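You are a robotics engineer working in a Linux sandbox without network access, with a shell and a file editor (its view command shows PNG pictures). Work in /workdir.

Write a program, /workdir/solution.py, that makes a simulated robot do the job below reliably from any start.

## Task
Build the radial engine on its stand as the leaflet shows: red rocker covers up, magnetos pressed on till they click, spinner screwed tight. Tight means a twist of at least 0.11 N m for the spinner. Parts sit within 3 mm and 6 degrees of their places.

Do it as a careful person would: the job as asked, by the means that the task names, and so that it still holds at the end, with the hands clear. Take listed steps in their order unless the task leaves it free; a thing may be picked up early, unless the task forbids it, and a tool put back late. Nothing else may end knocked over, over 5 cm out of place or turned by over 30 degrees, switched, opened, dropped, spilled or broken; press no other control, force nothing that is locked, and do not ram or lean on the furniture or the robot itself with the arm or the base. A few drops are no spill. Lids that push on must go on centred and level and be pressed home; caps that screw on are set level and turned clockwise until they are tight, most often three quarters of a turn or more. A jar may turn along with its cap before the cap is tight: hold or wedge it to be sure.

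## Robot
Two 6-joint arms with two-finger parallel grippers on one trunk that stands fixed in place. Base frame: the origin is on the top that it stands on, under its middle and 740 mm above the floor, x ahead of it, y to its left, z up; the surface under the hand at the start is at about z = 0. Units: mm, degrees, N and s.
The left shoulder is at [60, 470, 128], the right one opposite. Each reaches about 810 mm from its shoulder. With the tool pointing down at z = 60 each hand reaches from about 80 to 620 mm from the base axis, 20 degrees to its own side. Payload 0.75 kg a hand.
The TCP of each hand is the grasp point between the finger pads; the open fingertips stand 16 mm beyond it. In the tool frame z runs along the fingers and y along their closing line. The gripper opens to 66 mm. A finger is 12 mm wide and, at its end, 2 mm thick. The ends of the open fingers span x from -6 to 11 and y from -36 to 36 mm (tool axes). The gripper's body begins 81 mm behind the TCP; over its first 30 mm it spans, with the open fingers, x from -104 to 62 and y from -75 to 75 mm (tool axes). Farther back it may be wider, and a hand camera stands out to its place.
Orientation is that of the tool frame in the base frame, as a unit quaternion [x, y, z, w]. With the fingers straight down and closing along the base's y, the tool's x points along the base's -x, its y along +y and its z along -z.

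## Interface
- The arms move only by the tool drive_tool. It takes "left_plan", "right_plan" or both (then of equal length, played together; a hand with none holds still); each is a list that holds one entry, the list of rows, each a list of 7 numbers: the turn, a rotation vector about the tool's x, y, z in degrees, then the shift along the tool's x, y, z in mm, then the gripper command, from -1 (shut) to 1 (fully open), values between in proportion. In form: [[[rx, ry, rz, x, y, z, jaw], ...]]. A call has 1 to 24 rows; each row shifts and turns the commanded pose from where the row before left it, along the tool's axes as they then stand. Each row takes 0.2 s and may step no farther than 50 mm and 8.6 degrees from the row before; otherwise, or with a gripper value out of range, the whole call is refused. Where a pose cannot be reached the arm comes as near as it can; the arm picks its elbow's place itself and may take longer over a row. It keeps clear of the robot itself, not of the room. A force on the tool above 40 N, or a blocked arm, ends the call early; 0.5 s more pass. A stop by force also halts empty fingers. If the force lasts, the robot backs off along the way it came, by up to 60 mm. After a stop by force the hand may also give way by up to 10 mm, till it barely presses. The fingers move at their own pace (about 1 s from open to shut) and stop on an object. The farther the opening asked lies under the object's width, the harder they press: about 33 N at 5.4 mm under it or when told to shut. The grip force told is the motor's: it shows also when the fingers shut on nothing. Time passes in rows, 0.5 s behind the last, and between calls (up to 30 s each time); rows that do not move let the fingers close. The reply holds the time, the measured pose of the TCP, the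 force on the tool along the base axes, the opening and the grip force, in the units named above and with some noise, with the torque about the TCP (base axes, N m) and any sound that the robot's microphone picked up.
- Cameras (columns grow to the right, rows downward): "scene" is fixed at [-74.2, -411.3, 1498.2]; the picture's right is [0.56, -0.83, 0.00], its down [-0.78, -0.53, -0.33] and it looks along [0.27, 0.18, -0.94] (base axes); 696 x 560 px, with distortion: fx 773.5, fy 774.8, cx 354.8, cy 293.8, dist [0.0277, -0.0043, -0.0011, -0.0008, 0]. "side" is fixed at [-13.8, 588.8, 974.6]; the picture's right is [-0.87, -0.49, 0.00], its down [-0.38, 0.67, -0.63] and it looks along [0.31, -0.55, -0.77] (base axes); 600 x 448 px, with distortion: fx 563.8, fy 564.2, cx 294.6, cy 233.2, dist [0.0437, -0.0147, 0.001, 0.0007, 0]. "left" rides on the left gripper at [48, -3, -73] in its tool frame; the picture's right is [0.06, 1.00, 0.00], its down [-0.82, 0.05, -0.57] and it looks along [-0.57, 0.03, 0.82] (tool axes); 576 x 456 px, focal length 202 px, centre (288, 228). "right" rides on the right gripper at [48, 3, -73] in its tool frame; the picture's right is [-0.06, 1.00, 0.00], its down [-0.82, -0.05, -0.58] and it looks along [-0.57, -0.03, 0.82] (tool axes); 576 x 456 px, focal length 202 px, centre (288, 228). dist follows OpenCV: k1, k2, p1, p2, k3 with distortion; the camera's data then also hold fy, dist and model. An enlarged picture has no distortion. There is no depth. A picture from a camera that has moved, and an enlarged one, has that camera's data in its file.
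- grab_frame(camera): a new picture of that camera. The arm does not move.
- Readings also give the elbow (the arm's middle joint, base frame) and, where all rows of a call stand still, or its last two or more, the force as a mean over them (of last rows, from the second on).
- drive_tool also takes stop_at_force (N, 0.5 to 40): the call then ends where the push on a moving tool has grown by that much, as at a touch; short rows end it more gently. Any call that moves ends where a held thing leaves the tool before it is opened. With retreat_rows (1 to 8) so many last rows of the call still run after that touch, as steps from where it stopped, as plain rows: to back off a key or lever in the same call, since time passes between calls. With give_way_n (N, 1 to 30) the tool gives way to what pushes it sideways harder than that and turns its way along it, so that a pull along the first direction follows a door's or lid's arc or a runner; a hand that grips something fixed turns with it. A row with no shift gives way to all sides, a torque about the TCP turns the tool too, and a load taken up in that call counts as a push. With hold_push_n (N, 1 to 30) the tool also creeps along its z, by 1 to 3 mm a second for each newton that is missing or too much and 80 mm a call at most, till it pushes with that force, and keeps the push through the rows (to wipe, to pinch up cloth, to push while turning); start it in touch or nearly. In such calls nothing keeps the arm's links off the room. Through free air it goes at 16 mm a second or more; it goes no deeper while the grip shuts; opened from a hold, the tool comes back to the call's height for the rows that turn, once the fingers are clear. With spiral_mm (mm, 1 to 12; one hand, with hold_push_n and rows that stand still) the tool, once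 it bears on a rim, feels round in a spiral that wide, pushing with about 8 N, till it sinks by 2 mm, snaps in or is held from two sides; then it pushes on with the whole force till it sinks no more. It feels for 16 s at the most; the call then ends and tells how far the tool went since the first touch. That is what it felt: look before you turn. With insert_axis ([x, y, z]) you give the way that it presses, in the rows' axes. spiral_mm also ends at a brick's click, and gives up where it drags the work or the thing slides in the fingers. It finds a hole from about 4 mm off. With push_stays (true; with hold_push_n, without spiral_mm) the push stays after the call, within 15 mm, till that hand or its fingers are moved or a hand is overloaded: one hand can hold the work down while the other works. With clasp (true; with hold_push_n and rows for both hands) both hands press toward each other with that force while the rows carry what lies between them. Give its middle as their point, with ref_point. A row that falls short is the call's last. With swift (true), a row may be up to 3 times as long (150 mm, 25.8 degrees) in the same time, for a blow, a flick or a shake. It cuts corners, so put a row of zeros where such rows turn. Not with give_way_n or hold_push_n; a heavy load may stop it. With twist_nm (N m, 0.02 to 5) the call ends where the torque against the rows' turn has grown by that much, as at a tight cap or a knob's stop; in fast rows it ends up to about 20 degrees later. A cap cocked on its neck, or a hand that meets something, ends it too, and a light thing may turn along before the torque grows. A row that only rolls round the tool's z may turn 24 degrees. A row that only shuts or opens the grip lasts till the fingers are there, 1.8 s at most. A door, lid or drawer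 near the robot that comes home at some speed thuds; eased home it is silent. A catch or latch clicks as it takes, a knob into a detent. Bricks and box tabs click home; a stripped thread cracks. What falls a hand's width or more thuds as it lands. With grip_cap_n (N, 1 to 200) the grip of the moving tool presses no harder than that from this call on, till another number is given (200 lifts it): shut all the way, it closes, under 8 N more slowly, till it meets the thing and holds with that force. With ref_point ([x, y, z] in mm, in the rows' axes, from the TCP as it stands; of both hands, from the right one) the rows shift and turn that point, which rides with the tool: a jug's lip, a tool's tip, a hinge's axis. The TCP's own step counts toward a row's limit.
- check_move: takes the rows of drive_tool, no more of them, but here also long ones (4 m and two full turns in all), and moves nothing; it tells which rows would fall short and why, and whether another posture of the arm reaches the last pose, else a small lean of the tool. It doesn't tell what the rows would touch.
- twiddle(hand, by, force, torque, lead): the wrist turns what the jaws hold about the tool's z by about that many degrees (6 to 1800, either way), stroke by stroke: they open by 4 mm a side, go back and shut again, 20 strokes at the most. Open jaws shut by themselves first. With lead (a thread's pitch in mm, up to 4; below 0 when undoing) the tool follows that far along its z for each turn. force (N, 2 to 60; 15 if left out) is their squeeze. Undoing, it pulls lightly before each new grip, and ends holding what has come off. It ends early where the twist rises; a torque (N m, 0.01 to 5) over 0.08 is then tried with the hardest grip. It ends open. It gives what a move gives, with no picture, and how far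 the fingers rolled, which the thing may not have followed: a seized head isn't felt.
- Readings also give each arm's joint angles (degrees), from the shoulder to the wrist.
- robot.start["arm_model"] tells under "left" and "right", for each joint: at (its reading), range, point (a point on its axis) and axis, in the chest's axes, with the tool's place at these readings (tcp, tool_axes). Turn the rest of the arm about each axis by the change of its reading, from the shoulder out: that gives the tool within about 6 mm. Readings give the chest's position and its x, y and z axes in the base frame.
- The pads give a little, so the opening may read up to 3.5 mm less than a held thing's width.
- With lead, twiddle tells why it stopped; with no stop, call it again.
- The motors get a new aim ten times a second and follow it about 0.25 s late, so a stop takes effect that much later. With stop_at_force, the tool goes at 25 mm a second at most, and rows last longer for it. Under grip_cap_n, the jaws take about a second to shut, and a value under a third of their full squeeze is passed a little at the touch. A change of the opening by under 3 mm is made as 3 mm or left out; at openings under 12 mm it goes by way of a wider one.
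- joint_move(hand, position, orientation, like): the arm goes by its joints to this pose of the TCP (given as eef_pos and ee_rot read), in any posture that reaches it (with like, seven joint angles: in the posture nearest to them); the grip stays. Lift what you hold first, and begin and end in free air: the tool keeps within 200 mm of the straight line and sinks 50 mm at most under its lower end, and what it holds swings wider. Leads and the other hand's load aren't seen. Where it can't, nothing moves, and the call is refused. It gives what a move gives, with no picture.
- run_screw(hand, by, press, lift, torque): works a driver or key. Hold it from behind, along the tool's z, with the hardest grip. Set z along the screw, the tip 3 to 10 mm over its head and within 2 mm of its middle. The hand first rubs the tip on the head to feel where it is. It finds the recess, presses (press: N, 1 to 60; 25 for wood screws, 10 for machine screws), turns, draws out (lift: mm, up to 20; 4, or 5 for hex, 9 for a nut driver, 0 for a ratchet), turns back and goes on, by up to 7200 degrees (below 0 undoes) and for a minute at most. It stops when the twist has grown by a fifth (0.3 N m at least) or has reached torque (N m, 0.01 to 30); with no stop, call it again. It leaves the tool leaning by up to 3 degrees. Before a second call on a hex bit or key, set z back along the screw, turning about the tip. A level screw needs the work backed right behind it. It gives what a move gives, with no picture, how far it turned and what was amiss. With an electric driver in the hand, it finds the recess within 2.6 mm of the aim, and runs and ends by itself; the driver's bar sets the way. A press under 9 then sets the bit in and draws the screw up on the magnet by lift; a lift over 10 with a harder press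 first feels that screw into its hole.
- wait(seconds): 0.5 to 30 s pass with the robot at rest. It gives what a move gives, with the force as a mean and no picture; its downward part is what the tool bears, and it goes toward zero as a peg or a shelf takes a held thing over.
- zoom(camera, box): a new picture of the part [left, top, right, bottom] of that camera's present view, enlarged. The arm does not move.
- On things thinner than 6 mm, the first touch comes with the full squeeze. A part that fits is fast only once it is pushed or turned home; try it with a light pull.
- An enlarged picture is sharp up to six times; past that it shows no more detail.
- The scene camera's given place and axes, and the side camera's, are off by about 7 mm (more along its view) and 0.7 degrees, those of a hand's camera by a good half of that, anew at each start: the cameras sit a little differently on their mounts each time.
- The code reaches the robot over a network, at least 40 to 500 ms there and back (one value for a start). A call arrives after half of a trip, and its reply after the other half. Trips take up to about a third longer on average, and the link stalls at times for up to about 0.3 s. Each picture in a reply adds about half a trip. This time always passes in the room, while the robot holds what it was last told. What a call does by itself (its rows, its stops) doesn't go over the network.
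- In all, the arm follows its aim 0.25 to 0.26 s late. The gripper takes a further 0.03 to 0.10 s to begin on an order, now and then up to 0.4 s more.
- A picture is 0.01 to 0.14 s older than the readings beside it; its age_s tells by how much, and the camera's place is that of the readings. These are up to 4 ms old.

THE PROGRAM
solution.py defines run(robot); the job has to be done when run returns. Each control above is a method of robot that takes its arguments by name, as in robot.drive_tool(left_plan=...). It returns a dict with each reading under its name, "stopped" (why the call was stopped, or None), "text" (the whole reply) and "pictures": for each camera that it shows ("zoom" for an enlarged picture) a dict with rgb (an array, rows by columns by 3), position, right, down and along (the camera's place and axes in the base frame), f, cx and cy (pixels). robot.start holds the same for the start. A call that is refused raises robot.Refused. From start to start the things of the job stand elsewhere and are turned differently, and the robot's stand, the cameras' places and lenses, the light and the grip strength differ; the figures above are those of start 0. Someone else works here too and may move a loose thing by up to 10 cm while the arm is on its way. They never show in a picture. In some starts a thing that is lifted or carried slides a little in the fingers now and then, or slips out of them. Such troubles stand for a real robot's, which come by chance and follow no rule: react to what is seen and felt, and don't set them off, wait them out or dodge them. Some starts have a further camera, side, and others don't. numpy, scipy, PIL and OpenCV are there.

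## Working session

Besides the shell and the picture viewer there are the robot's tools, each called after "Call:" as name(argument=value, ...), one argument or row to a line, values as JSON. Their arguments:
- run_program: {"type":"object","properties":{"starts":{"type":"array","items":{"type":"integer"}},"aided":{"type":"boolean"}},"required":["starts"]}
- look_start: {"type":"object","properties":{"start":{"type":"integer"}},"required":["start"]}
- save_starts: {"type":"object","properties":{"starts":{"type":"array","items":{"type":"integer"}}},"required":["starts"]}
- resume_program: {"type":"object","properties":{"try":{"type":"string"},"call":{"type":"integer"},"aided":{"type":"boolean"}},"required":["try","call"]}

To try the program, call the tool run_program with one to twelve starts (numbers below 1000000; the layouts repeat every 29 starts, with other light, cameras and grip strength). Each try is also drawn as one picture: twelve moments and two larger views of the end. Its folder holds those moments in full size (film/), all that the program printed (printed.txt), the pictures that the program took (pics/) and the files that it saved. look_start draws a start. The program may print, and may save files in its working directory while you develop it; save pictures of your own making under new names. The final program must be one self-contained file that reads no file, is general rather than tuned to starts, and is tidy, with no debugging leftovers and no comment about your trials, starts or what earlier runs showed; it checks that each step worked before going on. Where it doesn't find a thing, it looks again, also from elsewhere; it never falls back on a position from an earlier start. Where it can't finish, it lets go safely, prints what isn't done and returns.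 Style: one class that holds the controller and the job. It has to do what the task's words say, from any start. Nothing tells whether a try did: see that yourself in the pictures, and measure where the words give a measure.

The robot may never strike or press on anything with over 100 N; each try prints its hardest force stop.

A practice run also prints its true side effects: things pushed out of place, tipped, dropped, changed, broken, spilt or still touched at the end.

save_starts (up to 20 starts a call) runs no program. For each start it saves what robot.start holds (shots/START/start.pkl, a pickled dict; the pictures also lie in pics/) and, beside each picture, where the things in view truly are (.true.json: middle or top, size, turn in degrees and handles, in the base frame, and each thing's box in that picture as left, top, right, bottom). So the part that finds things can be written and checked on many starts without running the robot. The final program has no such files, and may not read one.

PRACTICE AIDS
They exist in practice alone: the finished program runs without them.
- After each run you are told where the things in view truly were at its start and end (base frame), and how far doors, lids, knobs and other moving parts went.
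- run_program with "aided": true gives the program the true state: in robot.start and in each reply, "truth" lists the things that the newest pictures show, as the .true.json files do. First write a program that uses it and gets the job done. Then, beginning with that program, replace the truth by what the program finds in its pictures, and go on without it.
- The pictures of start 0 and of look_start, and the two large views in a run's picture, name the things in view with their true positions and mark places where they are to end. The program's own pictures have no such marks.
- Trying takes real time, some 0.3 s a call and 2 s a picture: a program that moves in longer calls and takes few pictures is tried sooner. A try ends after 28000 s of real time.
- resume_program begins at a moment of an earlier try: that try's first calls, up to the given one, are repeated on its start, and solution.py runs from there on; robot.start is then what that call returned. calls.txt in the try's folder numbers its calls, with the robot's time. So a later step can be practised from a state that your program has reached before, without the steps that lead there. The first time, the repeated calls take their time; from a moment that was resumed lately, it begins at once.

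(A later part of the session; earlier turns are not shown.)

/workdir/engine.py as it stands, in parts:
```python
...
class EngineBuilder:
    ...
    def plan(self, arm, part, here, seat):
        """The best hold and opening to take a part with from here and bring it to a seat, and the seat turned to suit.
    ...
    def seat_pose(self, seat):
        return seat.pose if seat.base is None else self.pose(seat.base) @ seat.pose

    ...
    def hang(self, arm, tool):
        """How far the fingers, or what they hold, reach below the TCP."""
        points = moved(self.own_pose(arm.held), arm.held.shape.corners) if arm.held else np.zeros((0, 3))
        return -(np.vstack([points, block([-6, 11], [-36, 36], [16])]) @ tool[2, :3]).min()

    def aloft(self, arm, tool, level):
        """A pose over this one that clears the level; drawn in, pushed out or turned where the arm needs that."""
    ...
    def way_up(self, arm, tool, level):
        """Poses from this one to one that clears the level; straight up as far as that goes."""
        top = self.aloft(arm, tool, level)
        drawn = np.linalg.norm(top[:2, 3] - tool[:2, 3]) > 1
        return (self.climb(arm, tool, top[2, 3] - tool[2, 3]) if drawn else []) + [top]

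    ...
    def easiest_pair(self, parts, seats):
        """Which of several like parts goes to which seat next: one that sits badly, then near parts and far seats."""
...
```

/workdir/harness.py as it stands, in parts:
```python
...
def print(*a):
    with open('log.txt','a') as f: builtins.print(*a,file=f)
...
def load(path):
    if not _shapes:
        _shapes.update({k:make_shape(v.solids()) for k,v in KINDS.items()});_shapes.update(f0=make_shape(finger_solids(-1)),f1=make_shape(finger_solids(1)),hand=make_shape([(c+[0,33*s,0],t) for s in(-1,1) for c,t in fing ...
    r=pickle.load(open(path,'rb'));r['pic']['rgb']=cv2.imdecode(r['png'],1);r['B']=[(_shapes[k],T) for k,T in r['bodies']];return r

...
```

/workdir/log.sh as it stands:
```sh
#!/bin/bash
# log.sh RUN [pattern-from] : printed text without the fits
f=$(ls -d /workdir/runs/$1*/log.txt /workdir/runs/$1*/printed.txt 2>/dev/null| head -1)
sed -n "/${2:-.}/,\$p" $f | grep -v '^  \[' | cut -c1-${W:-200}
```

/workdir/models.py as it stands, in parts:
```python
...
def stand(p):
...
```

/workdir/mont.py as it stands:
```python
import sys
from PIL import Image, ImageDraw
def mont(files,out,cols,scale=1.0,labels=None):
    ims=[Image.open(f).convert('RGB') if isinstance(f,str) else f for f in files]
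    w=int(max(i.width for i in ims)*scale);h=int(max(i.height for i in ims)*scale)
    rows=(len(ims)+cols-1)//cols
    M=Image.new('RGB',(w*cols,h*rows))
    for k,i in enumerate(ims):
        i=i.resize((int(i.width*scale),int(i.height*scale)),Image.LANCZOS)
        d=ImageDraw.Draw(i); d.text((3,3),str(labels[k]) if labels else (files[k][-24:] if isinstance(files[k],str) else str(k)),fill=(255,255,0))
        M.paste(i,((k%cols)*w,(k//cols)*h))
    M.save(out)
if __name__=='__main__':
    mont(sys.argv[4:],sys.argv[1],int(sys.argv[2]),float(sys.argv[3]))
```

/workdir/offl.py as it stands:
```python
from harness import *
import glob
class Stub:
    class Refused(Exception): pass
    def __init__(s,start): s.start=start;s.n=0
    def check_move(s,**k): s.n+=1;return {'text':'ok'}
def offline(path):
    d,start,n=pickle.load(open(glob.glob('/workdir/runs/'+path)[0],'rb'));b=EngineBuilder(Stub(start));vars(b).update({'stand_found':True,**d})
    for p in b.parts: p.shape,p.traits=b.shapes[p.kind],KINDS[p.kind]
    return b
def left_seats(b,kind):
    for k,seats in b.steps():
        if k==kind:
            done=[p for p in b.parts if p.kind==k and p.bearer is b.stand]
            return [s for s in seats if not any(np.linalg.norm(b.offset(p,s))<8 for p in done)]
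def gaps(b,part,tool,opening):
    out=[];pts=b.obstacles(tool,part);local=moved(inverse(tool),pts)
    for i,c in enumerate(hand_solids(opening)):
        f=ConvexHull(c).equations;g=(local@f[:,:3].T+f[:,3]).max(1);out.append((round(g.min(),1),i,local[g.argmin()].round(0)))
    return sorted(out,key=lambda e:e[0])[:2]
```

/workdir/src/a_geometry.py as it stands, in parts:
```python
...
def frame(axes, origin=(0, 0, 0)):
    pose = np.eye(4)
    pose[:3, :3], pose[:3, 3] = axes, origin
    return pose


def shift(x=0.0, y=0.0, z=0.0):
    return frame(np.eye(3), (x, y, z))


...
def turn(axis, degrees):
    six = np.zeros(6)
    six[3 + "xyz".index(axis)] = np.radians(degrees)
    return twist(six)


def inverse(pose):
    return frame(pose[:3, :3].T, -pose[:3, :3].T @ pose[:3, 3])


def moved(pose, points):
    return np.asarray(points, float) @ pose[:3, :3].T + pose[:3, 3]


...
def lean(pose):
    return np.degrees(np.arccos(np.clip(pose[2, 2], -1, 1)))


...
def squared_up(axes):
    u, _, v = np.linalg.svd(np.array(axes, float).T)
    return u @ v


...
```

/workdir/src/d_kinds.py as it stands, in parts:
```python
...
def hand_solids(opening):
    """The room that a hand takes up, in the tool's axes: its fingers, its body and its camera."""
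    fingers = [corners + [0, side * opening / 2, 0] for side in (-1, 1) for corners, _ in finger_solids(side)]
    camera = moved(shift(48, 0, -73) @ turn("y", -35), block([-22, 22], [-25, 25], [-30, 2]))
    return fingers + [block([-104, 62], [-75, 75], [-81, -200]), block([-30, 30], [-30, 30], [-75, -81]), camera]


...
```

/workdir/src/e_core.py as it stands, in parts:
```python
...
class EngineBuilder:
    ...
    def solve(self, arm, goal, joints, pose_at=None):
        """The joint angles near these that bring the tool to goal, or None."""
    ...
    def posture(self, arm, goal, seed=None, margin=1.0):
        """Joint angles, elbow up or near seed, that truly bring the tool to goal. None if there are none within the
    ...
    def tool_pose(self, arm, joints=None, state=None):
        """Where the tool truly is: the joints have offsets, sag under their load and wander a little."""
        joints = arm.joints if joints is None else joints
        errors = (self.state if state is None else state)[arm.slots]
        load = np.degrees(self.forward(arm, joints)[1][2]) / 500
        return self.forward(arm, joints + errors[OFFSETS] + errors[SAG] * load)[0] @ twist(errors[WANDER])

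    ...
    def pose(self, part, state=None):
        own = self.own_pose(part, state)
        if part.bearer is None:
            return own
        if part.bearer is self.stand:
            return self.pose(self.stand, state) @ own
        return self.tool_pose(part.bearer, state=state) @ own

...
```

```bash
cd /workdir && sed -n '/STEP 0/,/STEP 2/p' runs/041_start62/log.txt | cut -c1-170 | head -70; grep -n 'stand  score' runs/041_start62/log.txt | awk '{ if (NR%2==1) print }' | cut -c1-120 | head -90
```

```text
STEP 0 ring
PICK right ring [ 273. -426.    8.] tool z [-0.   -0.25 -0.97] yaw -0 cost 2.4 opening 28
  [54] t=114.5 ring  score 0.50 tw [ 2.71  1.94  3.8   0.4  -0.72 -0.07] sd [1.  0.9 0.7 0.2 0.2 0.2] 0.2s
  [55] t=114.5 ring  score 0.49 tw [ 2.69  1.93  3.89  0.5  -0.84 -0.06] sd [6.1 6.1 0.8 0.4 0.4 0.2] 0.2s
  [56] t=116.0 ring  score 0.50 tw [-0.08  0.22  0.83  0.21 -0.15  0.05] sd [0.4 0.4 0.5 0.1 0.2 0.2] 0.2s
  [57] t=116.0 ring  score 0.50 tw [-0.08  0.24  0.91  0.29 -0.2   0.03] sd [6.  6.  0.5 0.3 0.3 0.2] 0.2s
   s -6.0 |  0.07  1.26   14.8 | -0.31  0.31  0.49 | F [1.7, 1.2, 5.3] w 28.1
   s -6.0 | -0.40  0.03    8.1 | -0.16  0.18  0.12 | F [1.6, 1.4, 4.5] w 28.1
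   s -6.0 |  0.02  0.56    3.4 | -0.02  0.01  0.42 | F [0.4, 1.6, 5.7] w 28.1
   s -3.4 |  0.22  0.48    0.1 |  0.12 -0.25  0.15 | F [1.8, 0.9, 6.9] w 28.1
  lower to 0.0 -> True
  [58] t=122.6 ring held score 0.55 tw [-0.35  0.24  0.01  0.08 -0.23 -0.04] sd [1.1 1.  0.8 1.5 1.5 0.2] 0.2s
  [59] t=122.6 ring held score 0.56 tw [-0.35  0.25  0.03  0.09 -0.25 -0.04] sd [6.2 1.8 5.3 3.4 7.9 3.5] 0.2s
in hand [ 0.71 -0.01 -0.29  0.04 -0.02  0.15] 14.4 27.3
  [60] t=127.9 stand  score 0.35 tw [-0.89  0.41  2.03  0.22  0.14  0.02] sd [0.9 0.9 0.6 0.2 0.2 0.3] 0.3s
  [61] t=127.9 stand  score 0.35 tw [-0.9   0.39  2.13  0.24  0.17 -0.  ] sd [6.1 6.1 0.6 0.3 0.3 6. ] 0.3s
  [62] t=131.6 ring held score 0.47 tw [ 0.16  0.11  0.    0.05  0.19 -0.04] sd [0.3 0.4 0.4 0.5 0.5 0.1] 0.2s
  [63] t=131.6 ring held score 0.47 tw [0.17 0.11 0.01 0.05 0.22 0.67] sd [6.1 1.5 5.2 3.  7.8 3.5] 0.2s
  [64] t=131.6 stand  score 0.35 tw [-0.71 -0.17  1.24  0.13  0.06  0.02] sd [0.7 0.7 0.4 0.1 0.1 0.3] 0.2s
  [65] t=131.6 stand  score 0.36 tw [-0.72 -0.19  1.26  0.13  0.07  0.02] sd [6.  6.  0.5 0.3 0.3 6. ] 0.2s
   s -2.2 | -0.12  0.18   15.2 |  0.18  0.07 -0.31 | F [0.7, 1.1, 4.3] w 14.4
   s -2.2 |  0.38 -0.15   13.7 |  0.00 -0.07 -0.18 | F [0.9, 0.9, 5.4] w 14.4
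   s -2.2 |  0.04 -0.10   11.5 |  0.01 -0.08 -0.16 | F [0.0, 1.8, 5.2] w 14.4
   s -2.2 | -0.42 -0.49    9.0 |  0.04  0.08 -0.16 | F [0.3, 0.4, 4.0] w 14.4
   s -2.2 | -0.73  0.27    6.7 |  0.04  0.07 -0.14 | F [0.3, 0.7, 5.1] w 14.4
   s -2.2 | -0.64  0.12    3.5 |  0.25  0.20 -0.07 | F [0.1, -0.3, 4.1] w 14.4
  lower to 4.0 -> True
  lower to 4.0 -> True
   s -2.5 | -0.01 -0.27    1.4 |  0.14 -0.02  0.07 | F [0.9, 2.6, 4.5] w 14.4
   s -1.7 | -0.09 -0.20   -0.3 |  0.22 -0.14 -0.06 | F [0.3, 0.4, 4.9] w 14.4
  lower to -0.3 -> True
  [66] t=139.8 ring held score 0.45 tw [-0.03 -0.01  0.18 -0.02  0.2   0.  ] sd [0.2 0.3 0.2 0.1 0.1 0.1] 0.2s
  [67] t=139.8 ring held score 0.45 tw [-0.01  0.01  0.04 -0.08  0.46  0.22] sd [6.1 1.5 5.2 3.  7.8 3.5] 0.2s
slid True [ 0.07 -0.25 -0.03  0.02  0.03  0.11] [-4.0, -3.0, -2.6] 14.4 139.8
  [68] t=144.6 stand  score 0.34 tw [-0.14  0.19  0.71  0.03  0.   -0.07] sd [0.6 0.6 0.4 0.1 0.1 0.3] 0.2s
  [69] t=144.6 stand  score 0.33 tw [-0.13  0.16  0.74  0.01  0.   -0.08] sd [6.  6.  0.5 0.3 0.3 6. ] 0.2s
  [70] t=144.6 ring fitted score 0.43 tw [-0.07 -0.24 -0.75 -0.14  0.1  -0.01] sd [0.5 0.6 1.  1.  1.  0.1] 0.2s
  [71] t=144.6 ring fitted score 0.43 tw [-0.08 -0.26 -0.82 -0.18  0.17 -0.01] sd [2.1 2.1 4.1 5.1 5.1 0.1] 0.2s
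left True [-0.09 -0.17 -0.68 -0.14  0.1  -0.  ] [0.8, 1.1, -7.9] 21.4 144.6
== checkpoint 0 call 106 t 144.6 real 160
STEP 1 drum
PICK right drum [ 274. -425.    8.] tool z [ 0.  0. -1.] yaw -0 cost 2.4 opening 36
  [72] t=151.5 drum  score 0.59 tw [-1.31 -0.41  1.52  0.09 -0.03 -0.  ] sd [0.6 0.6 0.7 0.2 0.2 0.2] 0.1s
  [73] t=151.5 drum  score 0.59 tw [-1.3  -0.4   1.53  0.14 -0.07 -0.01] sd [6.  6.  0.7 0.3 0.3 0.2] 0.2s
  [74] t=153.1 drum  score 0.54 tw [-0.54  0.05  1.13  0.12 -0.07 -0.  ] sd [0.4 0.4 0.5 0.1 0.1 0.2] 0.1s
  [75] t=153.1 drum  score 0.55 tw [-0.54  0.06  1.13  0.15 -0.09 -0.  ] sd [6.  6.  0.6 0.3 0.3 0.2] 0.3s
   s -6.0 |  0.60  0.04   15.5 | -0.12 -0.19  0.13 | F [0.5, 0.3, 4.2] w 36.5
   s -6.0 | -0.18 -0.09    9.7 | -0.19 -0.30  0.07 | F [0.7, 0.8, 5.6] w 36.5
   s -6.0 |  0.34  0.78    2.6 |  0.35  0.10  0.28 | F [0.7, 0.6, 6.1] w 36.5
   s -2.6 | -0.32  0.66   -0.3 |  0.38  0.22  0.31 | F [0.3, -0.1, 5.0] w 36.5
  lower to 0.0 -> True
  [76] t=160.0 drum held score 0.57 tw [-0.25  1.2  -0.17  0.17 -0.28 -0.  ] sd [1.  1.  0.8 1.5 1.5 0.1] 0.2s
  [77] t=160.0 drum held score 0.57 tw [-0.25  1.21 -0.17  0.19 -0.28 -0.92] sd [4.8 1.7 4.1 3.4 8.1 3. ] 0.3s
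in hand [-0.51 -0.02 -1.11  0.21  0.61 -0.14] 20.9 26.7
  [78] t=165.6 stand  score 0.32 tw [ 1.37 -0.16  0.04 -0.01  0.03  0.14] sd [0.8 0.8 0.4 0.1 0.1 0.3] 0.3s
  [79] t=165.6 stand  score 0.32 tw [ 1.33 -0.16  0.06  0.    0.08  0.15] sd [6.1 6.1 0.5 0.3 0.3 6. ] 0.4s
  [80] t=168.2 drum held score 0.46 tw [ 0.02  0.02  0.01  0.04 -0.03 -0.  ] sd [0.4 0.3 0.5 0.5 0.5 0.1] 0.2s
  [81] t=168.2 drum held score 0.47 tw [ 0.02  0.02  0.    0.03 -0.04  1.1 ] sd [4.7 1.4 4.  3.  8.  3. ] 0.2s
  [82] t=168.2 stand  score 0.33 tw [-0.05  0.19 -0.03  0.04  0.06 -0.03] sd [0.5 0.5 0.3 0.1 0.1 0.3] 0.3s
  [83] t=168.2 stand  score 0.33 tw [-0.11  0.18 -0.02  0.02  0.11 -0.14] sd [6.  6.  0.5 0.3 0.3 6. ] 0.4s
   s -2.2 |  0.82  0.26  111.3 |  0.39  0.09  0.07 | F [12.5, 11.2, 3.2] w 20.9
   s -2.2 |  0.25  0.43  107.8 |  0.39  0.08  0.11 | F [13.6, 11.3, 3.6] w 20.9
   s -2.2 | -1.82  0.10  105.1 |  0.03  0.38  0.06 | F [14.3, 12.3, 3.2] w 20.9
   s -2.2 | -0.73  0.46  104.4 | -0.09  0.15  0.01 | F [13.5, 10.5, 3.7] w 20.9
   s -2.2 |  0.02  0.42  102.8 | -0.25  0.18  0.19 | F [12.3, 10.8, 3.4] w 20.9
   s -2.2 |  0.15  0.60  100.1 | -0.07 -0.26 -0.02 | F [-1.6, -2.0, -1.1] w 20.9
   s -2.2 |  0.16  0.60  100.0 | -0.07 -0.26 -0.02 | F [1.7, 1.0, 4.1] w 20.9
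   s -1.5 |  0.16  0.60   99.1 | -0.07 -0.26 -0.01 | F [2.9, 2.2, 5.3] w 20.9
   s -1.5 |  0.05  0.67   98.7 | -0.14 -0.17 -0.07 | F [-0.3, -0.6, 3.2] w 20.9
   s -1.5 |  0.27  0.70   97.0 | -0.14 -0.17 -0.06 | F [1.6, 0.5, 4.3] w 20.9
3:  [2] t=7.1 stand  score 0.25 tw [-0.96 -3.78 -3.96 -1.57  2.59 -7.29] sd [36.  36.7 15.1  2.7  2.2 11.2] 0.6s
5:  [4] t=11.1 stand  score 0.40 tw [ 0.72 -1.12  6.94  1.41  0.99 -0.11] sd [2.7 2.3 1.7 0.2 0.2 0.2] 0.3s
7:  [6] t=14.5 stand  score 0.37 tw [-0.92  0.23  1.64  0.19  0.41 -0.14] sd [1.1 1.1 0.6 0.3 0.3 0.2] 0.3s
9:  [8] t=18.9 stand  score 0.39 tw [-1.31  0.59  1.05  0.42  0.08 -0.09] sd [1.1 0.9 0.5 0.2 0.2 0.2] 0.3s
93:  [60] t=127.9 stand  score 0.35 tw [-0.89  0.41  2.03  0.22  0.14  0.02] sd [0.9 0.9 0.6 0.2 0.2 0.3] 0.3s
97:  [64] t=131.6 stand  score 0.35 tw [-0.71 -0.17  1.24  0.13  0.06  0.02] sd [0.7 0.7 0.4 0.1 0.1 0.3] 0.2s
113:  [68] t=144.6 stand  score 0.34 tw [-0.14  0.19  0.71  0.03  0.   -0.07] sd [0.6 0.6 0.4 0.1 0.1 0.3] 0.2s
133:  [78] t=165.6 stand  score 0.32 tw [ 1.37 -0.16  0.04 -0.01  0.03  0.14] sd [0.8 0.8 0.4 0.1 0.1 0.3] 0.3s
137:  [82] t=168.2 stand  score 0.33 tw [-0.05  0.19 -0.03  0.04  0.06 -0.03] sd [0.5 0.5 0.3 0.1 0.1 0.3] 0.3s
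181:  [84] t=207.8 stand  score 0.31 tw [ 0.    0.03  0.01 -0.05  0.06 -0.02] sd [0.6 0.6 0.4 0.1 0.1 0.3] 0.3s
213:  [100] t=256.1 stand  score 0.28 tw [ 0.32  1.35 -0.41  0.13 -0.02  0.04] sd [0.9 0.8 0.5 0.2 0.2 0.3] 0.3s
217:  [104] t=260.1 stand  score 0.30 tw [ 0.01 -0.25 -0.55  0.04 -0.08  0.16] sd [0.7 0.7 0.4 0.1 0.1 0.3] 0.3s
246:  [108] t=283.9 stand  score 0.33 tw [ 0.06 -0.22 -0.37  0.1  -0.06 -0.13] sd [0.6 0.6 0.4 0.1 0.1 0.3] 0.2s
267:  [118] t=313.7 stand  score 0.30 tw [ 0.66  0.2  -0.38  0.07 -0.01 -0.05] sd [0.8 0.8 0.5 0.1 0.1 0.3] 0.3s
271:  [122] t=318.3 stand  score 0.27 tw [-0.66 -0.    0.5   0.05  0.17  0.13] sd [0.6 0.7 0.4 0.1 0.1 0.3] 0.3s
294:  [126] t=336.4 stand  score 0.27 tw [ 0.51 -0.02 -0.48  0.04 -0.05 -0.07] sd [0.6 0.6 0.3 0.1 0.1 0.3] 0.3s
314:  [136] t=369.0 stand  score 0.29 tw [-0.87 -0.04 -0.2  -0.11  0.13 -0.17] sd [0.8 0.8 0.5 0.1 0.1 0.3] 0.3s
318:  [140] t=373.2 stand  score 0.31 tw [-0.36 -0.08  0.02 -0.03  0.03  0.  ] sd [0.6 0.6 0.4 0.1 0.1 0.3] 0.2s
344:  [144] t=393.2 stand  score 0.31 tw [-0.07  0.17 -0.05 -0.09  0.05  0.06] sd [0.6 0.6 0.4 0.1 0.1 0.3] 0.3s
365:  [154] t=414.3 stand  score 0.33 tw [ 0.41 -0.57 -0.    0.05  0.05 -0.1 ] sd [0.8 0.8 0.4 0.1 0.1 0.3] 0.4s
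369:  [158] t=418.3 stand  score 0.29 tw [ 0.18 -0.54  0.68 -0.16  0.1   0.18] sd [0.6 0.6 0.4 0.1 0.1 0.3] 0.2s
394:  [162] t=436.8 stand  score 0.30 tw [-0.27 -0.3  -0.55 -0.    0.02 -0.03] sd [0.6 0.6 0.4 0.1 0.1 0.3] 0.3s
414:  [172] t=467.9 stand  score 0.26 tw [-0.26  0.81  1.04  0.11 -0.11 -0.01] sd [0.8 0.8 0.5 0.1 0.1 0.3] 0.2s
418:  [176] t=471.1 stand  score 0.25 tw [-0.75  0.33  0.57  0.02 -0.01 -0.  ] sd [0.6 0.6 0.4 0.1 0.1 0.3] 0.3s
453:  [182] t=495.7 stand  score 0.28 tw [ 0.03  0.26  0.57  0.03 -0.09 -0.04] sd [0.6 0.6 0.4 0.1 0.1 0.3] 0.3s
473:  [192] t=520.6 stand  score 0.25 tw [ 1.11 -0.11  0.5   0.07 -0.15  0.24] sd [0.8 0.9 0.5 0.1 0.1 0.3] 0.3s
477:  [196] t=524.3 stand  score 0.26 tw [-0.25  0.33  0.75  0.19  0.   -0.05] sd [0.6 0.7 0.4 0.1 0.1 0.3] 0.3s
512:  [202] t=549.3 stand  score 0.27 tw [ 0.06 -0.25  0.02  0.06 -0.06  0.02] sd [0.6 0.6 0.4 0.1 0.1 0.3] 0.3s
532:  [212] t=572.8 stand  score 0.30 tw [-0.26  0.34  0.63  0.03  0.06 -0.16] sd [0.8 0.8 0.5 0.1 0.1 0.3] 0.3s
536:  [216] t=576.5 stand  score 0.32 tw [-0.21  0.74  0.15  0.25  0.07 -0.07] sd [0.6 0.6 0.4 0.1 0.1 0.3] 0.2s
563:  [220] t=597.4 stand  score 0.30 tw [-0.06 -0.06  0.34  0.1   0.    0.11] sd [0.6 0.6 0.4 0.1 0.1 0.3] 0.3s
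583:  [230] t=615.8 stand  score 0.35 tw [ 0.09  0.17 -0.24  0.15 -0.01  0.03] sd [0.7 0.7 0.4 0.1 0.1 0.3] 0.2s
587:  [234] t=618.1 stand  score 0.31 tw [-0.    0.14  0.06  0.01  0.05 -0.02] sd [0.5 0.5 0.4 0.1 0.1 0.3] 0.2s
624:  [236] t=649.8 stand  score 0.19 tw [ 0.12  0.25 -0.04 -0.06  0.05  0.41] sd [0.6 0.6 0.4 0.1 0.1 0.3] 0.2s
647:  [248] t=690.9 stand  score 0.27 tw [-0.63  0.02 -0.28 -0.08  0.07 -0.38] sd [0.8 0.8 0.4 0.1 0.1 0.3] 0.2s
653:  [254] t=694.6 stand  score 0.28 tw [ 0.05 -0.14 -0.47 -0.09  0.08 -0.29] sd [0.6 0.6 0.4 0.1 0.1 0.3] 0.2s
677:  [258] t=713.1 stand  score 0.30 tw [ 0.3  -0.06 -0.1  -0.05 -0.01 -0.16] sd [0.5 0.5 0.3 0.1 0.1 0.3] 0.3s
699:  [270] t=740.3 stand  score 0.25 tw [ 0.33 -0.41  0.1   0.01 -0.01  0.23] sd [0.8 0.8 0.4 0.1 0.1 0.3] 0.2s
705:  [276] t=743.8 stand  score 0.27 tw [-0.27 -0.07 -0.22  0.02  0.02  0.06] sd [0.6 0.6 0.4 0.1 0.1 0.3] 0.2s
733:  [280] t=764.6 stand  score 0.30 tw [-0.32  0.17 -0.14 -0.05 -0.01  0.21] sd [0.5 0.5 0.3 0.1 0.1 0.3] 0.3s
755:  [292] t=791.5 stand  score 0.52 tw [ 0.39 -0.49 -0.17 -0.05 -0.14  0.01] sd [0.8 0.7 0.4 0.1 0.1 0.3] 0.2s
761:  [298] t=794.9 stand  score 0.43 tw [-0.41 -0.05  0.35  0.21  0.02 -0.06] sd [0.6 0.6 0.4 0.1 0.1 0.3] 0.2s
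778:  [302] t=808.1 stand  score 0.47 tw [ 0.15  0.07 -0.65 -0.06 -0.06 -0.06] sd [0.5 0.5 0.3 0.1 0.1 0.3] 0.3s
800:  [314] t=830.0 stand  score 0.32 tw [ 0.29 -0.12 -0.27 -0.1  -0.07 -0.3 ] sd [0.7 0.7 0.4 0.1 0.1 0.3] 0.2s
806:  [320] t=833.2 stand  score 0.22 tw [-0.14  0.02  0.26 -0.01  0.03 -0.03] sd [0.6 0.6 0.4 0.1 0.1 0.3] 0.2s
826:  [324] t=849.4 stand  score 0.27 tw [ 0.42  0.14 -0.07  0.06 -0.01  0.36] sd [0.4 0.4 0.3 0.1 0.1 0.3] 0.3s
848:  [336] t=874.5 stand  score 0.32 tw [ 0.45 -0.14  0.2   0.05 -0.21  0.25] sd [0.7 0.8 0.4 0.1 0.1 0.3] 0.2s
854:  [342] t=878.1 stand  score 0.28 tw [-0.28 -0.47  0.19  0.03  0.08 -0.24] sd [0.6 0.6 0.4 0.1 0.1 0.3] 0.2s
872:  [346] t=891.7 stand  score 0.29 tw [-0.19  0.17 -0.3   0.07  0.02 -0.33] sd [0.5 0.5 0.3 0.1 0.1 0.3] 0.3s
894:  [358] t=921.6 stand  score 0.41 tw [ 0.56  0.27 -0.13  0.01 -0.04 -0.08] sd [0.7 0.7 0.4 0.1 0.1 0.3] 0.2s
900:  [364] t=924.5 stand  score 0.38 tw [-1.19 -0.46  0.23 -0.02  0.06  0.21] sd [0.5 0.5 0.4 0.1 0.1 0.3] 0.2s
935:  [368] t=950.7 stand  score 0.33 tw [ 0.44  0.19 -0.24 -0.03 -0.06 -0.18] sd [0.6 0.6 0.4 0.1 0.1 0.3] 0.3s
957:  [380] t=981.1 stand  score 0.30 tw [-0.18  0.5   0.04  0.02  0.01  0.07] sd [0.8 0.8 0.4 0.1 0.1 0.3] 0.2s
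963:  [386] t=983.6 stand  score 0.32 tw [-0.2  -0.02 -0.03  0.01 -0.   -0.27] sd [0.6 0.6 0.4 0.1 0.1 0.3] 0.3s
995:  [392] t=1011.2 stand  score 0.31 tw [-0.23 -0.31  0.09 -0.06  0.15  0.05] sd [0.6 0.6 0.4 0.1 0.1 0.3] 0.3s
1043:  [412] t=1069.8 stand  score 0.29 tw [-0.11  0.37  0.1   0.12 -0.01 -0.07] sd [0.7 0.7 0.4 0.1 0.1 0.3] 0.3s
1049:  [418] t=1072.4 stand  score 0.28 tw [-0.37 -0.83 -0.36  0.03 -0.07  0.08] sd [0.5 0.5 0.3 0.1 0.1 0.3] 0.3s
1100:  [432] t=1131.1 stand  score 0.30 tw [ 0.85  0.42  0.07 -0.03  0.07  0.62] sd [0.7 0.7 0.4 0.1 0.1 0.3] 0.3s
1106:  [438] t=1134.0 stand  score 0.29 tw [-0.31  0.    0.28  0.05  0.07  0.1 ] sd [0.5 0.5 0.3 0.1 0.1 0.3] 0.3s
1132:  [442] t=1154.8 stand  score 0.31 tw [ 0.25  0.05 -0.15  0.03  0.    0.03] sd [0.5 0.5 0.3 0.1 0.1 0.3] 0.3s
1156:  [454] t=1175.5 stand  score 0.27 tw [-0.09  0.19 -0.06  0.05  0.01 -0.56] sd [0.7 0.7 0.4 0.1 0.1 0.3] 0.3s
1162:  [460] t=1178.4 stand  score 0.23 tw [-1.08  0.92  0.35  0.14  0.04 -0.02] sd [0.5 0.5 0.4 0.1 0.2 0.3] 0.3s
1180:  [464] t=1192.8 stand  score 0.32 tw [ 1.42 -0.69 -0.31 -0.04 -0.18 -0.19] sd [0.5 0.5 0.4 0.1 0.2 0.3] 0.3s
1187:  [470] t=1203.5 stand  score 0.26 tw [ 0.46 -0.3  -0.3   0.17 -0.08 -0.2 ] sd [0.8 0.8 0.5 0.2 0.2 0.3] 0.3s
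1198:  [474] t=1231.8 stand  score 0.30 tw [ 0.67 -0.17 -0.31 -0.01 -0.22 -0.12] sd [0.7 0.7 0.5 0.2 0.2 0.3] 0.3s
1205:  [480] t=1243.6 stand  score 0.26 tw [ 0.45  0.05  0.04  0.14 -0.03 -0.14] sd [0.7 0.7 0.5 0.1 0.2 0.3] 0.3s
1215:  [484] t=1270.4 stand  score 0.28 tw [ 0.71  0.14 -0.1   0.03  0.12 -0.02] sd [0.7 0.7 0.4 0.1 0.1 0.3] 0.3s
1222:  [490] t=1282.3 stand  score 0.25 tw [-0.08  0.04 -0.37  0.09  0.    0.11] sd [0.7 0.7 0.4 0.1 0.1 0.3] 0.3s
1233:  [494] t=1314.5 stand  score 0.25 tw [ 0.52  0.06 -0.19 -0.03  0.03 -0.38] sd [0.7 0.7 0.4 0.1 0.1 0.3] 0.3s
1240:  [500] t=1326.2 stand  score 0.28 tw [ 0.53 -0.4  -0.05  0.05  0.04 -0.12] sd [0.8 0.8 0.5 0.2 0.2 0.3] 0.3s
1252:  [504] t=1345.7 stand  score 0.15 tw [ 1.56 -0.85  0.74 -0.07 -0.23 -0.66] sd [0.7 0.7 0.5 0.2 0.2 0.3] 0.3s
```

```bash
cd /workdir && ls -d runs/03[3-5]* | tr '\n' ' '; nproc; cat > t29.py <<'EOF'
from offl import *
from multiprocessing import Pool
def clearance(b,arm,part,grip,tool,level=HIGH):
    arm.held=part;keep=(part.bearer,part.anchor,b.state.copy())
    obst=np.vstack([moved(b.pose(p),p.shape.cloud) for p in b.parts if p is not part])
    part.bearer,part.anchor=arm,inverse(grip);b.state[part.slots]=0
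    try:
        way=[tool]+b.way_up(arm,tool,level)
        drawn=np.linalg.norm(way[-1][:2,3]-tool[:2,3])
        if len(way)<3 and drawn<1: return drawn,None,None
        pts=np.vstack([moved(inverse(grip),part.shape.cloud)]+[c for c in hand_solids(part.traits.width)[:8]])
        q=[b.posture(arm,p) for p in way[-2:]]
        tree=KDTree(obst);gap=min(tree.query(moved(b.tool_pose(arm,j),pts))[0].min() for j in np.linspace(*q,12))
        return drawn,way[-2][2,3]-b.hang(arm,tool),gap
    except Stuck: return -1,None,None
    finally:
        arm.held=None;part.bearer,part.anchor,b.state=keep
ORDER=['ring','drum']+['cylinder']*7+['cover','magneto','magneto','planet','planet','planet','sun','nose','propeller','spinner']
def one(d):
    out=[]
    for i,kind in enumerate(ORDER):
        f=d+'/cp_%s.pkl'%('start' if i==0 else i-1)
        if not glob.glob('/workdir/runs/'+f): continue
        b=offline(f);b.tried=[]
        if d=='041_start62' and i==0:
            b.stand.anchor=shift(406,-173)@turn('z',-88);b.state[b.stand.slots]=0
        parts=[p for p in b.parts if p.kind==kind and p.bearer is None]
        if not parts: continue
        part,seat=b.easiest_pair(parts,left_seats(b,kind));pl=b.plan(b.right,part,b.pose(part),seat)
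        if pl is None: continue
        g=pl.seat.gates[0]
        for nm,tool in(('seat',b.seat_pose(pl.seat)@shift(z=g.top+20)@pl.grip),('pick',shift(z=25)@b.pose(part)@pl.grip)):
            dr,low,gap=clearance(b,b.right,part,pl.grip,tool)
            if dr<0 or (gap is not None and gap<25): out.append(f'{i}{kind[:4]}:{nm} drawn {dr:.0f} climb {low and round(low)} gap {gap and round(gap,1)}')
    return d,out
if __name__=='__main__':
    ds=sorted(p.split('/')[-1] for pat in sys.argv[1:] for p in glob.glob('/workdir/runs/'+pat+'*'))
    with Pool(4) as P:
        for d,o in P.imap(one,ds): print(d,o,flush=True)
EOF
time OMP_NUM_THREADS=1 timeout 560 python t29.py 041 035
```

```text
runs/033_start33 runs/034_start31 runs/035_start47 runs/035_start49 runs/035_start50 runs/035_start52 runs/035_start54 runs/035_start55 runs/035_start57 runs/035_start58 runs/035_start59 runs/035_start60 2
035_start47 []
035_start49 ['2cyli:seat drawn 30 climb 135 gap 17.0']
035_start50 []
035_start52 []
035_start54 []
035_start55 ['2cyli:seat drawn 15 climb 145 gap 24.5']
035_start57 []
035_start58 []
035_start59 []
035_start60 []
041_start62 []
041_start64 []
041_start65 []
041_start67 []
041_start68 []
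real	3m25.426s
user	6m35.526s
sys	0m2.304s
```

```bash
cd /workdir && for n in 086 094 098; do cat runs/040_start62/pics/${n}_zoom.json; echo; done; cat > t30.py <<'EOF'
from offl import *
from t29 import clearance
b=offline('041_start62/cp_start.pkl');b.tried=[]
for sp in [shift(406,-173)@turn('z',-88),b.pose(b.stand)]:
    b.stand.anchor=sp;b.state[b.stand.slots]=0
    part=[p for p in b.parts if p.kind=='ring'][0];seat=left_seats(b,'ring')[0]
    pl=b.plan(b.right,part,b.pose(part),seat);tool=b.seat_pose(pl.seat)@shift(z=27)@pl.grip
    print(pl.cost,tool.round(2),b.posture(b.right,tool),clearance(b,b.right,part,pl.grip,tool))
    for spin in ROUND:
        t=b.seat_pose(seat)@turn('z',spin)@shift(z=27)@KINDS['ring'].holds[4][0]
        print(spin,b.posture(b.right,t) is not None and clearance(b,b.right,part,KINDS['ring'].holds[4][0],t),t[:2,3].round())
    break
print(b.right.limits)
EOF
python t30.py
```

```text
{"position": [323.2, -500.1, 118.3], "right": [-0.7912, 0.5621, 0.2407], "down": [0.58, 0.5652, 0.5866], "along": [0.1937, 0.6037, -0.7733], "f": 347.8, "cx": 115.2, "cy": 392.0, "age_s": 0.045}
{"position": [323.6, -502.6, 120.2], "right": [-0.7874, 0.5635, 0.2499], "down": [0.5857, 0.5575, 0.5884], "along": [0.1923, 0.6097, -0.769], "f": 321.8, "cx": 117.7, "cy": 362.8, "age_s": 0.04}
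{"position": [332.7, -116.4, 270.3], "right": [0.9329, -0.3066, 0.189], "down": [-0.3598, -0.7725, 0.5232], "along": [-0.0145, -0.5561, -0.831], "f": 613.2, "cx": 215.2, "cy": 573.6, "age_s": 0.05}
2.3890577069302523 [[  -0.29    0.93    0.23  341.13]
 [   0.96    0.28    0.07 -196.49]
 [  -0.      0.24   -0.97   81.24]
 [   0.      0.      0.      1.  ]] [ 47.35   5.21 114.08  -6.03  47.34 126.58] (np.float64(0.0), None, None)
0 (np.float64(14.999999999999993), np.float64(140.0), np.float64(49.431309463937936)) [ 475. -174.]
15 (np.float64(30.000000000000025), np.float64(104.99999999999999), np.float64(27.6528019703083)) [ 473. -156.]
30 (np.float64(45.00000000000001), np.float64(84.99999999999999), np.float64(18.150620649581334)) [ 466. -139.]
45 (np.float64(45.00000000000002), np.float64(79.99999999999999), np.float64(17.472399842319188)) [ 456. -125.]
60 (np.float64(44.99999999999999), np.float64(94.99999999999999), np.float64(21.942499614619983)) [ 441. -114.]
75 (np.float64(29.999999999999993), np.float64(124.99999999999999), np.float64(39.9066933639518)) [ 425. -107.]
90 (np.float64(14.99999999999999), np.float64(165.0), np.float64(52.47562587362289)) [ 407. -104.]
105 (np.float64(0.0), None, None) [ 389. -106.]
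120 (np.float64(0.0), None, None) [ 372. -113.]
135 (np.float64(0.0), None, None) [ 358. -123.]
150 (np.float64(0.0), None, None) [ 347. -138.]
165 (np.float64(0.0), None, None) [ 340. -154.]
180 (np.float64(0.0), None, None) [ 337. -172.]
195 (np.float64(0.0), None, None) [ 339. -190.]
210 (np.float64(0.0), None, None) [ 346. -207.]
225 (np.float64(0.0), None, None) [ 356. -221.]
240 (np.float64(0.0), None, None) [ 371. -232.]
255 (np.float64(0.0), None, None) [ 387. -239.]
270 (np.float64(0.0), None, None) [ 405. -242.]
285 False [ 423. -240.]
300 (np.float64(0.0), None, None) [ 440. -233.]
315 (np.float64(0.0), None, None) [ 454. -223.]
330 (np.float64(0.0), None, None) [ 465. -208.]
345 (np.float64(0.0), None, None) [ 472. -192.]
[[-175.  175.]
 [-104.   70.]
 [   2.  178.]
 [-175.  175.]
 [-105.  126.]
 [-175.  175.]]
```

```bash
cd /workdir && python mont.py v/a.png 3 0.8 runs/040_start62/film/0[89]*.png runs/040_start62/film/10*.png
```

```text
(no output)
```

View /workdir/v/a.png

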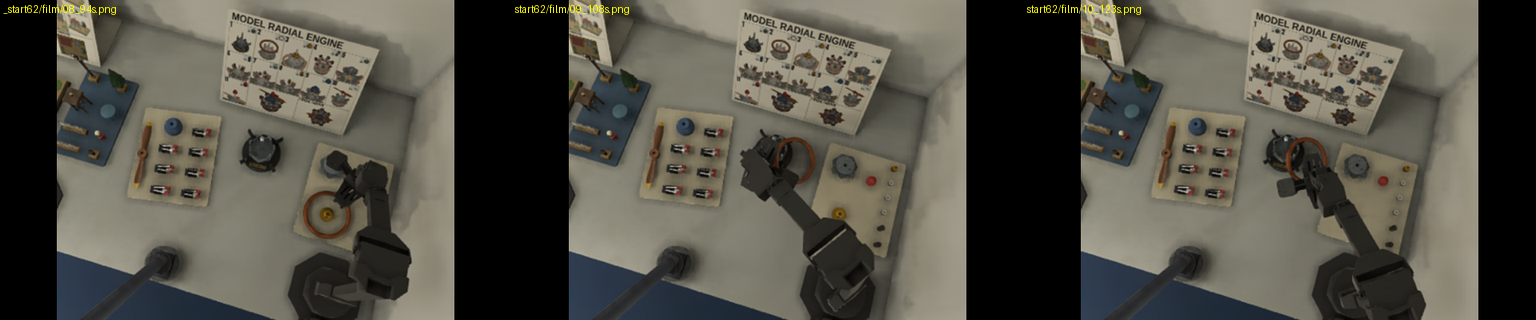

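```bash
cd /workdir && cat > t31.py <<'EOF'
from offl import *
b=offline('041_start62/cp_start.pkl');arm=b.right
def tool_of(n):
    j=json.load(open(f'/workdir/runs/040_start62/pics/{n}_zoom.json'))
    cam=frame(squared_up([j['right'],j['down'],j['along']]),j['position'])
    return cam@inverse(arm.mount)
read=[tool_of('094'),tool_of('098')]
q=[b.solve(arm,t,b.posture(arm,t)) for t in read]
true=[b.tool_pose(arm,j) for j in q];print(np.round(q))
ring=[p for p in b.parts if p.kind=='ring'][0]
own=inverse(true[0])@shift(z=25)@b.pose(ring);print('ring in tool',own.round(2))
grip=min((g for g,c in KINDS['ring'].holds),key=lambda g:np.linalg.norm(inverse(g)[:3,3]-own[:3,3])+100*np.linalg.norm(inverse(g)[:3,2]-own[:3,2]))
ring.bearer,ring.anchor=arm,inverse(grip);b.state[ring.slots]=0;arm.held=ring
start=b.posture(arm,b.aloft(arm,true[0],HIGH))
for s in np.linspace(0,1,21):
    T=b.tool_pose(arm,start*(1-s)+q[1]*s)@inverse(grip);P=moved(T,ring.shape.cloud)
    near=P[np.hypot(P[:,0]-406,P[:,1]+173)<12]
    print('%.2f lean %4.1f lowest %.0f'%(s,lean(T),P[:,2].min()),T[:2,3].round(),'over shaft at z',near[:,2].min().round() if len(near) else '-')
EOF
python t31.py
```

```text
[[ -3.   3. 124.  11.  65. -66.]
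 [ 53.   6.  90. -10.  78. 159.]]
ring in tool [[-0.5  -0.87 -0.02  3.23]
 [-0.84  0.48  0.24 64.29]
 [-0.2   0.13 -0.97 39.55]
 [ 0.    0.    0.    1.  ]]
0.00 lean  0.6 lowest 178 [ 275. -427.] over shaft at z -
0.05 lean  2.8 lowest 174 [ 285. -410.] over shaft at z -
0.10 lean  5.8 lowest 168 [ 296. -393.] over shaft at z -
0.15 lean  8.7 lowest 161 [ 308. -377.] over shaft at z -
0.20 lean 11.2 lowest 155 [ 320. -360.] over shaft at z -
0.25 lean 13.4 lowest 149 [ 332. -345.] over shaft at z -
0.30 lean 15.3 lowest 144 [ 345. -330.] over shaft at z -
0.35 lean 16.8 lowest 140 [ 357. -316.] over shaft at z -
0.40 lean 17.9 lowest 136 [ 369. -302.] over shaft at z -
0.45 lean 18.6 lowest 134 [ 380. -290.] over shaft at z -
0.50 lean 18.9 lowest 133 [ 390. -278.] over shaft at z -
0.55 lean 18.8 lowest 133 [ 400. -266.] over shaft at z -
0.60 lean 18.2 lowest 135 [ 408. -256.] over shaft at z 141.0
0.65 lean 17.3 lowest 138 [ 414. -246.] over shaft at z 140.0
0.70 lean 15.9 lowest 142 [ 419. -236.] over shaft at z 144.0
0.75 lean 14.2 lowest 146 [ 422. -227.] over shaft at z 150.0
0.80 lean 12.1 lowest 152 [ 423. -218.] over shaft at z 162.0
0.85 lean  9.7 lowest 158 [ 422. -209.] over shaft at z -
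0.90 lean  7.1 lowest 164 [ 418. -201.] over shaft at z -
0.95 lean  4.1 lowest 171 [ 412. -192.] over shaft at z -
1.00 lean  1.0 lowest 177 [ 404. -184.] over shaft at z -
```

```bash
cd /workdir && ./log.sh 041_start62 'STEP 17' | grep -v '^   s' | cut -c1-220 | head -60; echo; ./log.sh 041_start68 'STEP 2' | grep -v '^   s' | grep -B28 -A6 'does not go on' | cut -c1-200
```

```text
STEP 17 propeller
PICK left propeller [291. 177.   8.] tool z [-0. -0. -1.] yaw 10 cost 0.8 opening 44
  lower to 0.0 -> True
in hand [ 0.47  0.25 -0.56  0.57 -0.28 -0.3 ] 28.8 26.8
INSPECT [-0.1   0.03  0.05 -0.41 -0.51 -0.04]
  lower to -8.0 -> False
PICK right propeller [243.  -5.   9.] tool z [ 0. -0. -1.] yaw -77 cost 0.8 opening 44
  lower to 0.0 -> True
in hand [-0.5  -0.05  0.06 -0.22 -0.05 -0.05] 28.8 27.3
  lower to 12.0 -> False
   TEXT ['right_mean force: [-1.99, -2.63, 9.77]', 'the right tool went since the first touch: [0.4, 2.7, -7.2]', 'stopped in row 3 (right hand): it sank and bears again, or is held from two sides; th
slid False [-0.01  0.84 15.68  0.58 -0.1  -0.59] [-3.6, -2.0, -0.6] 28.8 1092.8
SLIDE propeller [-3.16  0.02 -6.85  0.1  -0.24  0.69] 1097.0
!! Trying again: the propeller does not go on in this hold.
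INSPECT [-0.2   0.01  0.03 -0.19 -0.52 -0.  ]
  lower to -8.0 -> False
STEP 17 propeller
PICK right propeller [245.  -4.   9.] tool z [-0.  0. -1.] yaw 103 cost 0.8 opening 44
  lower to 0.0 -> True
in hand [ 0.25  0.01 -0.96  0.05 -0.2   0.19] 28.8 27.3
  lower to 12.0 -> True
  lower to 4.0 -> True
  lower to -0.3 -> True
slid True [-0.06 -0.52 -0.7  -0.04  0.07 -0.14] [-5.0, -4.7, 2.0] 28.8 1150.9
left True [ 0.2  -0.37 -0.08 -0.31  0.15 -0.19] [2.4, 1.3, -6.3] 37.0 1154.8
== checkpoint 17 call 1228 t 1154.8 real 1474
STEP 18 spinner
PICK right spinner [ 400. -494.    8.] tool z [-0. -0. -1.] yaw -0 cost 0.8 opening 44
  lower to 0.0 -> True
in hand [-0.44 -0.   -2.73 -0.2   0.34 -0.28] 28.8 26.9
SLIDE spinner [-0.37 -0.05 -2.72 -0.2  -0.34 -0.28] 1170.5
  lower to 4.5 -> True
  lower to 4.0 -> True
  lower to -0.3 -> True
slid True [ 0.54 -0.44 -0.91 -0.12 -0.15  0.09] [-0.8, -0.5, 8.6] 28.8 1188.4
left True [-0.01  0.12  0.19 -0.09 -2.97  0.  ] [6.6, 6.0, -1.2] 37.0 1192.8
  lower to 0.0 -> True
wind False [0.09, 0.05, 0.06, 0.05, 0.03, -0.01, 0.06, 0.02, 0.04, 0.02, 0.06, 0.01, 0.02, 0.04] 171.66985603825734
left True [ 0.42  0.45 -0.65 -2.36 -2.18  0.  ] [6.8, 5.0, -0.9] 36.7 1231.8
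  lower to 0.0 -> True
wind False [0.04, 0.06, 0.03, 0.07, 0.04, 0.09, 0.07, 0.05, 0.09, 0.03, 0.06, 0.04, 0.08, 0.07] 169.69185973111016
left True [ 0.03  0.58 -2.31 -2.08 -1.87 -0.  ] [3.2, 2.6, -5.6] 37.0 1270.4
  lower to 0.0 -> True
wind False [0.04, 0.02, 0.07, 0.04, 0.01, 0.04, 0.05, 0.05, 0.03, 0.06, 0.06, 0.12, 0.0, 0.02, 0.04, 0.0, 0.02, -0.02, 0.09, 0.05, 0.04] 165.94688465198226
left True [ 0.2   0.68 -3.18 -1.88 -2.36 -0.  ] [2.8, 2.0, -6.4] 37.4 1314.5
  lower to 0.0 -> True
   STOPPED 1368 drive_tool stopped in row 3 (right hand): the torque grew by the amount asked; the commanded pose is now the measured one
wind True [0.06, 0.05, 0.05, -0.23, 0.14, 0.22, 0.24, 0.24] -73.13266960593535
left True [ 0.93  0.22 -3.16 -1.4   1.96  0.  ] [-0.1, 1.0, 0.6] 37.0 1345.7
== checkpoint 18 call 1378 t 1345.7 real 1883
!! The engine is built.
== checkpoint end call 1379 t 1351.6 real 1885
!! t 1351.6 real 1885

  lower to 18.8 -> True
  lower to 11.0 -> False
  lower to 18.7 -> True
  lower to 18.8 -> True
  lower to 11.0 -> False
slid False [-0.1  -1.53 17.94 -0.81 -0.12  0.06] [-4.2, -4.3, -3.4] 27.1 404.4
SLIDE cylinder [-3.46 -0.11  1.88  0.68 -2.53  0.78] 407.7
  lower to 18.7 -> True
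  lower to 18.8 -> True
  lower to 11.0 -> True
  lower to 4.0 -> True
  lower to -0.3 -> True
  lower to 18.7 -> True
  lower to 18.8 -> True
  lower to 11.0 -> True
  lower to 4.0 -> True
  lower to -0.3 -> True
  lower to 18.7 -> True
  lower to 18.8 -> True
  lower to 11.0 -> True
  lower to 4.0 -> True
  lower to -0.3 -> True
  lower to 18.7 -> True
  lower to 18.8 -> True
  lower to 11.0 -> True
  lower to 4.0 -> True
  lower to -0.3 -> True
slid False [ 2.65 -0.19 -0.43 -0.48 -0.35 -0.02] [-0.4, -1.7, -3.9] 27.1 431.2
!! Trying again: the cylinder does not go on in this hold.
INSPECT [ 3.26  0.19 -1.58 -0.57  1.95 -0.46]
  lower to -8.0 -> False
STEP 5 cylinder
PICK right cylinder [280.  99.   8.] tool z [-0.01  0.31 -0.95] yaw -89 cost 1.0 opening 41
  lower to 0.0 -> True
in hand [ 2.14 -0.16 -5.01 -0.13 -0.1   0.15] 27.1 28.0
```

```bash
cd /workdir && ls runs/040_start64/pics/*_zoom.png | tail -130 | sed 's/.*\///;s/_zoom.png//' | tr '\n' ' '; python mont.py v/a.png 8 0.33 $(ls runs/040_start64/pics/*_zoom.png | sort -t/ -k4 -n | tail -150 | head -56)
```

```text
520 523 524 542 547 548 551 553 561 563 567 568 604 605 615 617 624 626 629 630 640 645 646 652 654 663 665 668 669 688 689 701 703 710 712 715 716 731 732 735 737 744 746 749 752 754 757 758 769 775 776 779 781 788 790 794 795 810 811 813 815 822 824 827 828 845 853 854 856 858 868 872 875 876 892 897 898 901 902 905 907 908 910 911 913 914 916 917 919 920 922 925 927 929 933 934 936 937 939 940 944 945 947 949 951 953 956 957 959 960 962 963 965 966 968 971 973 975 978 979 982 983 985 986 989 990 992 994 996 998 
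```

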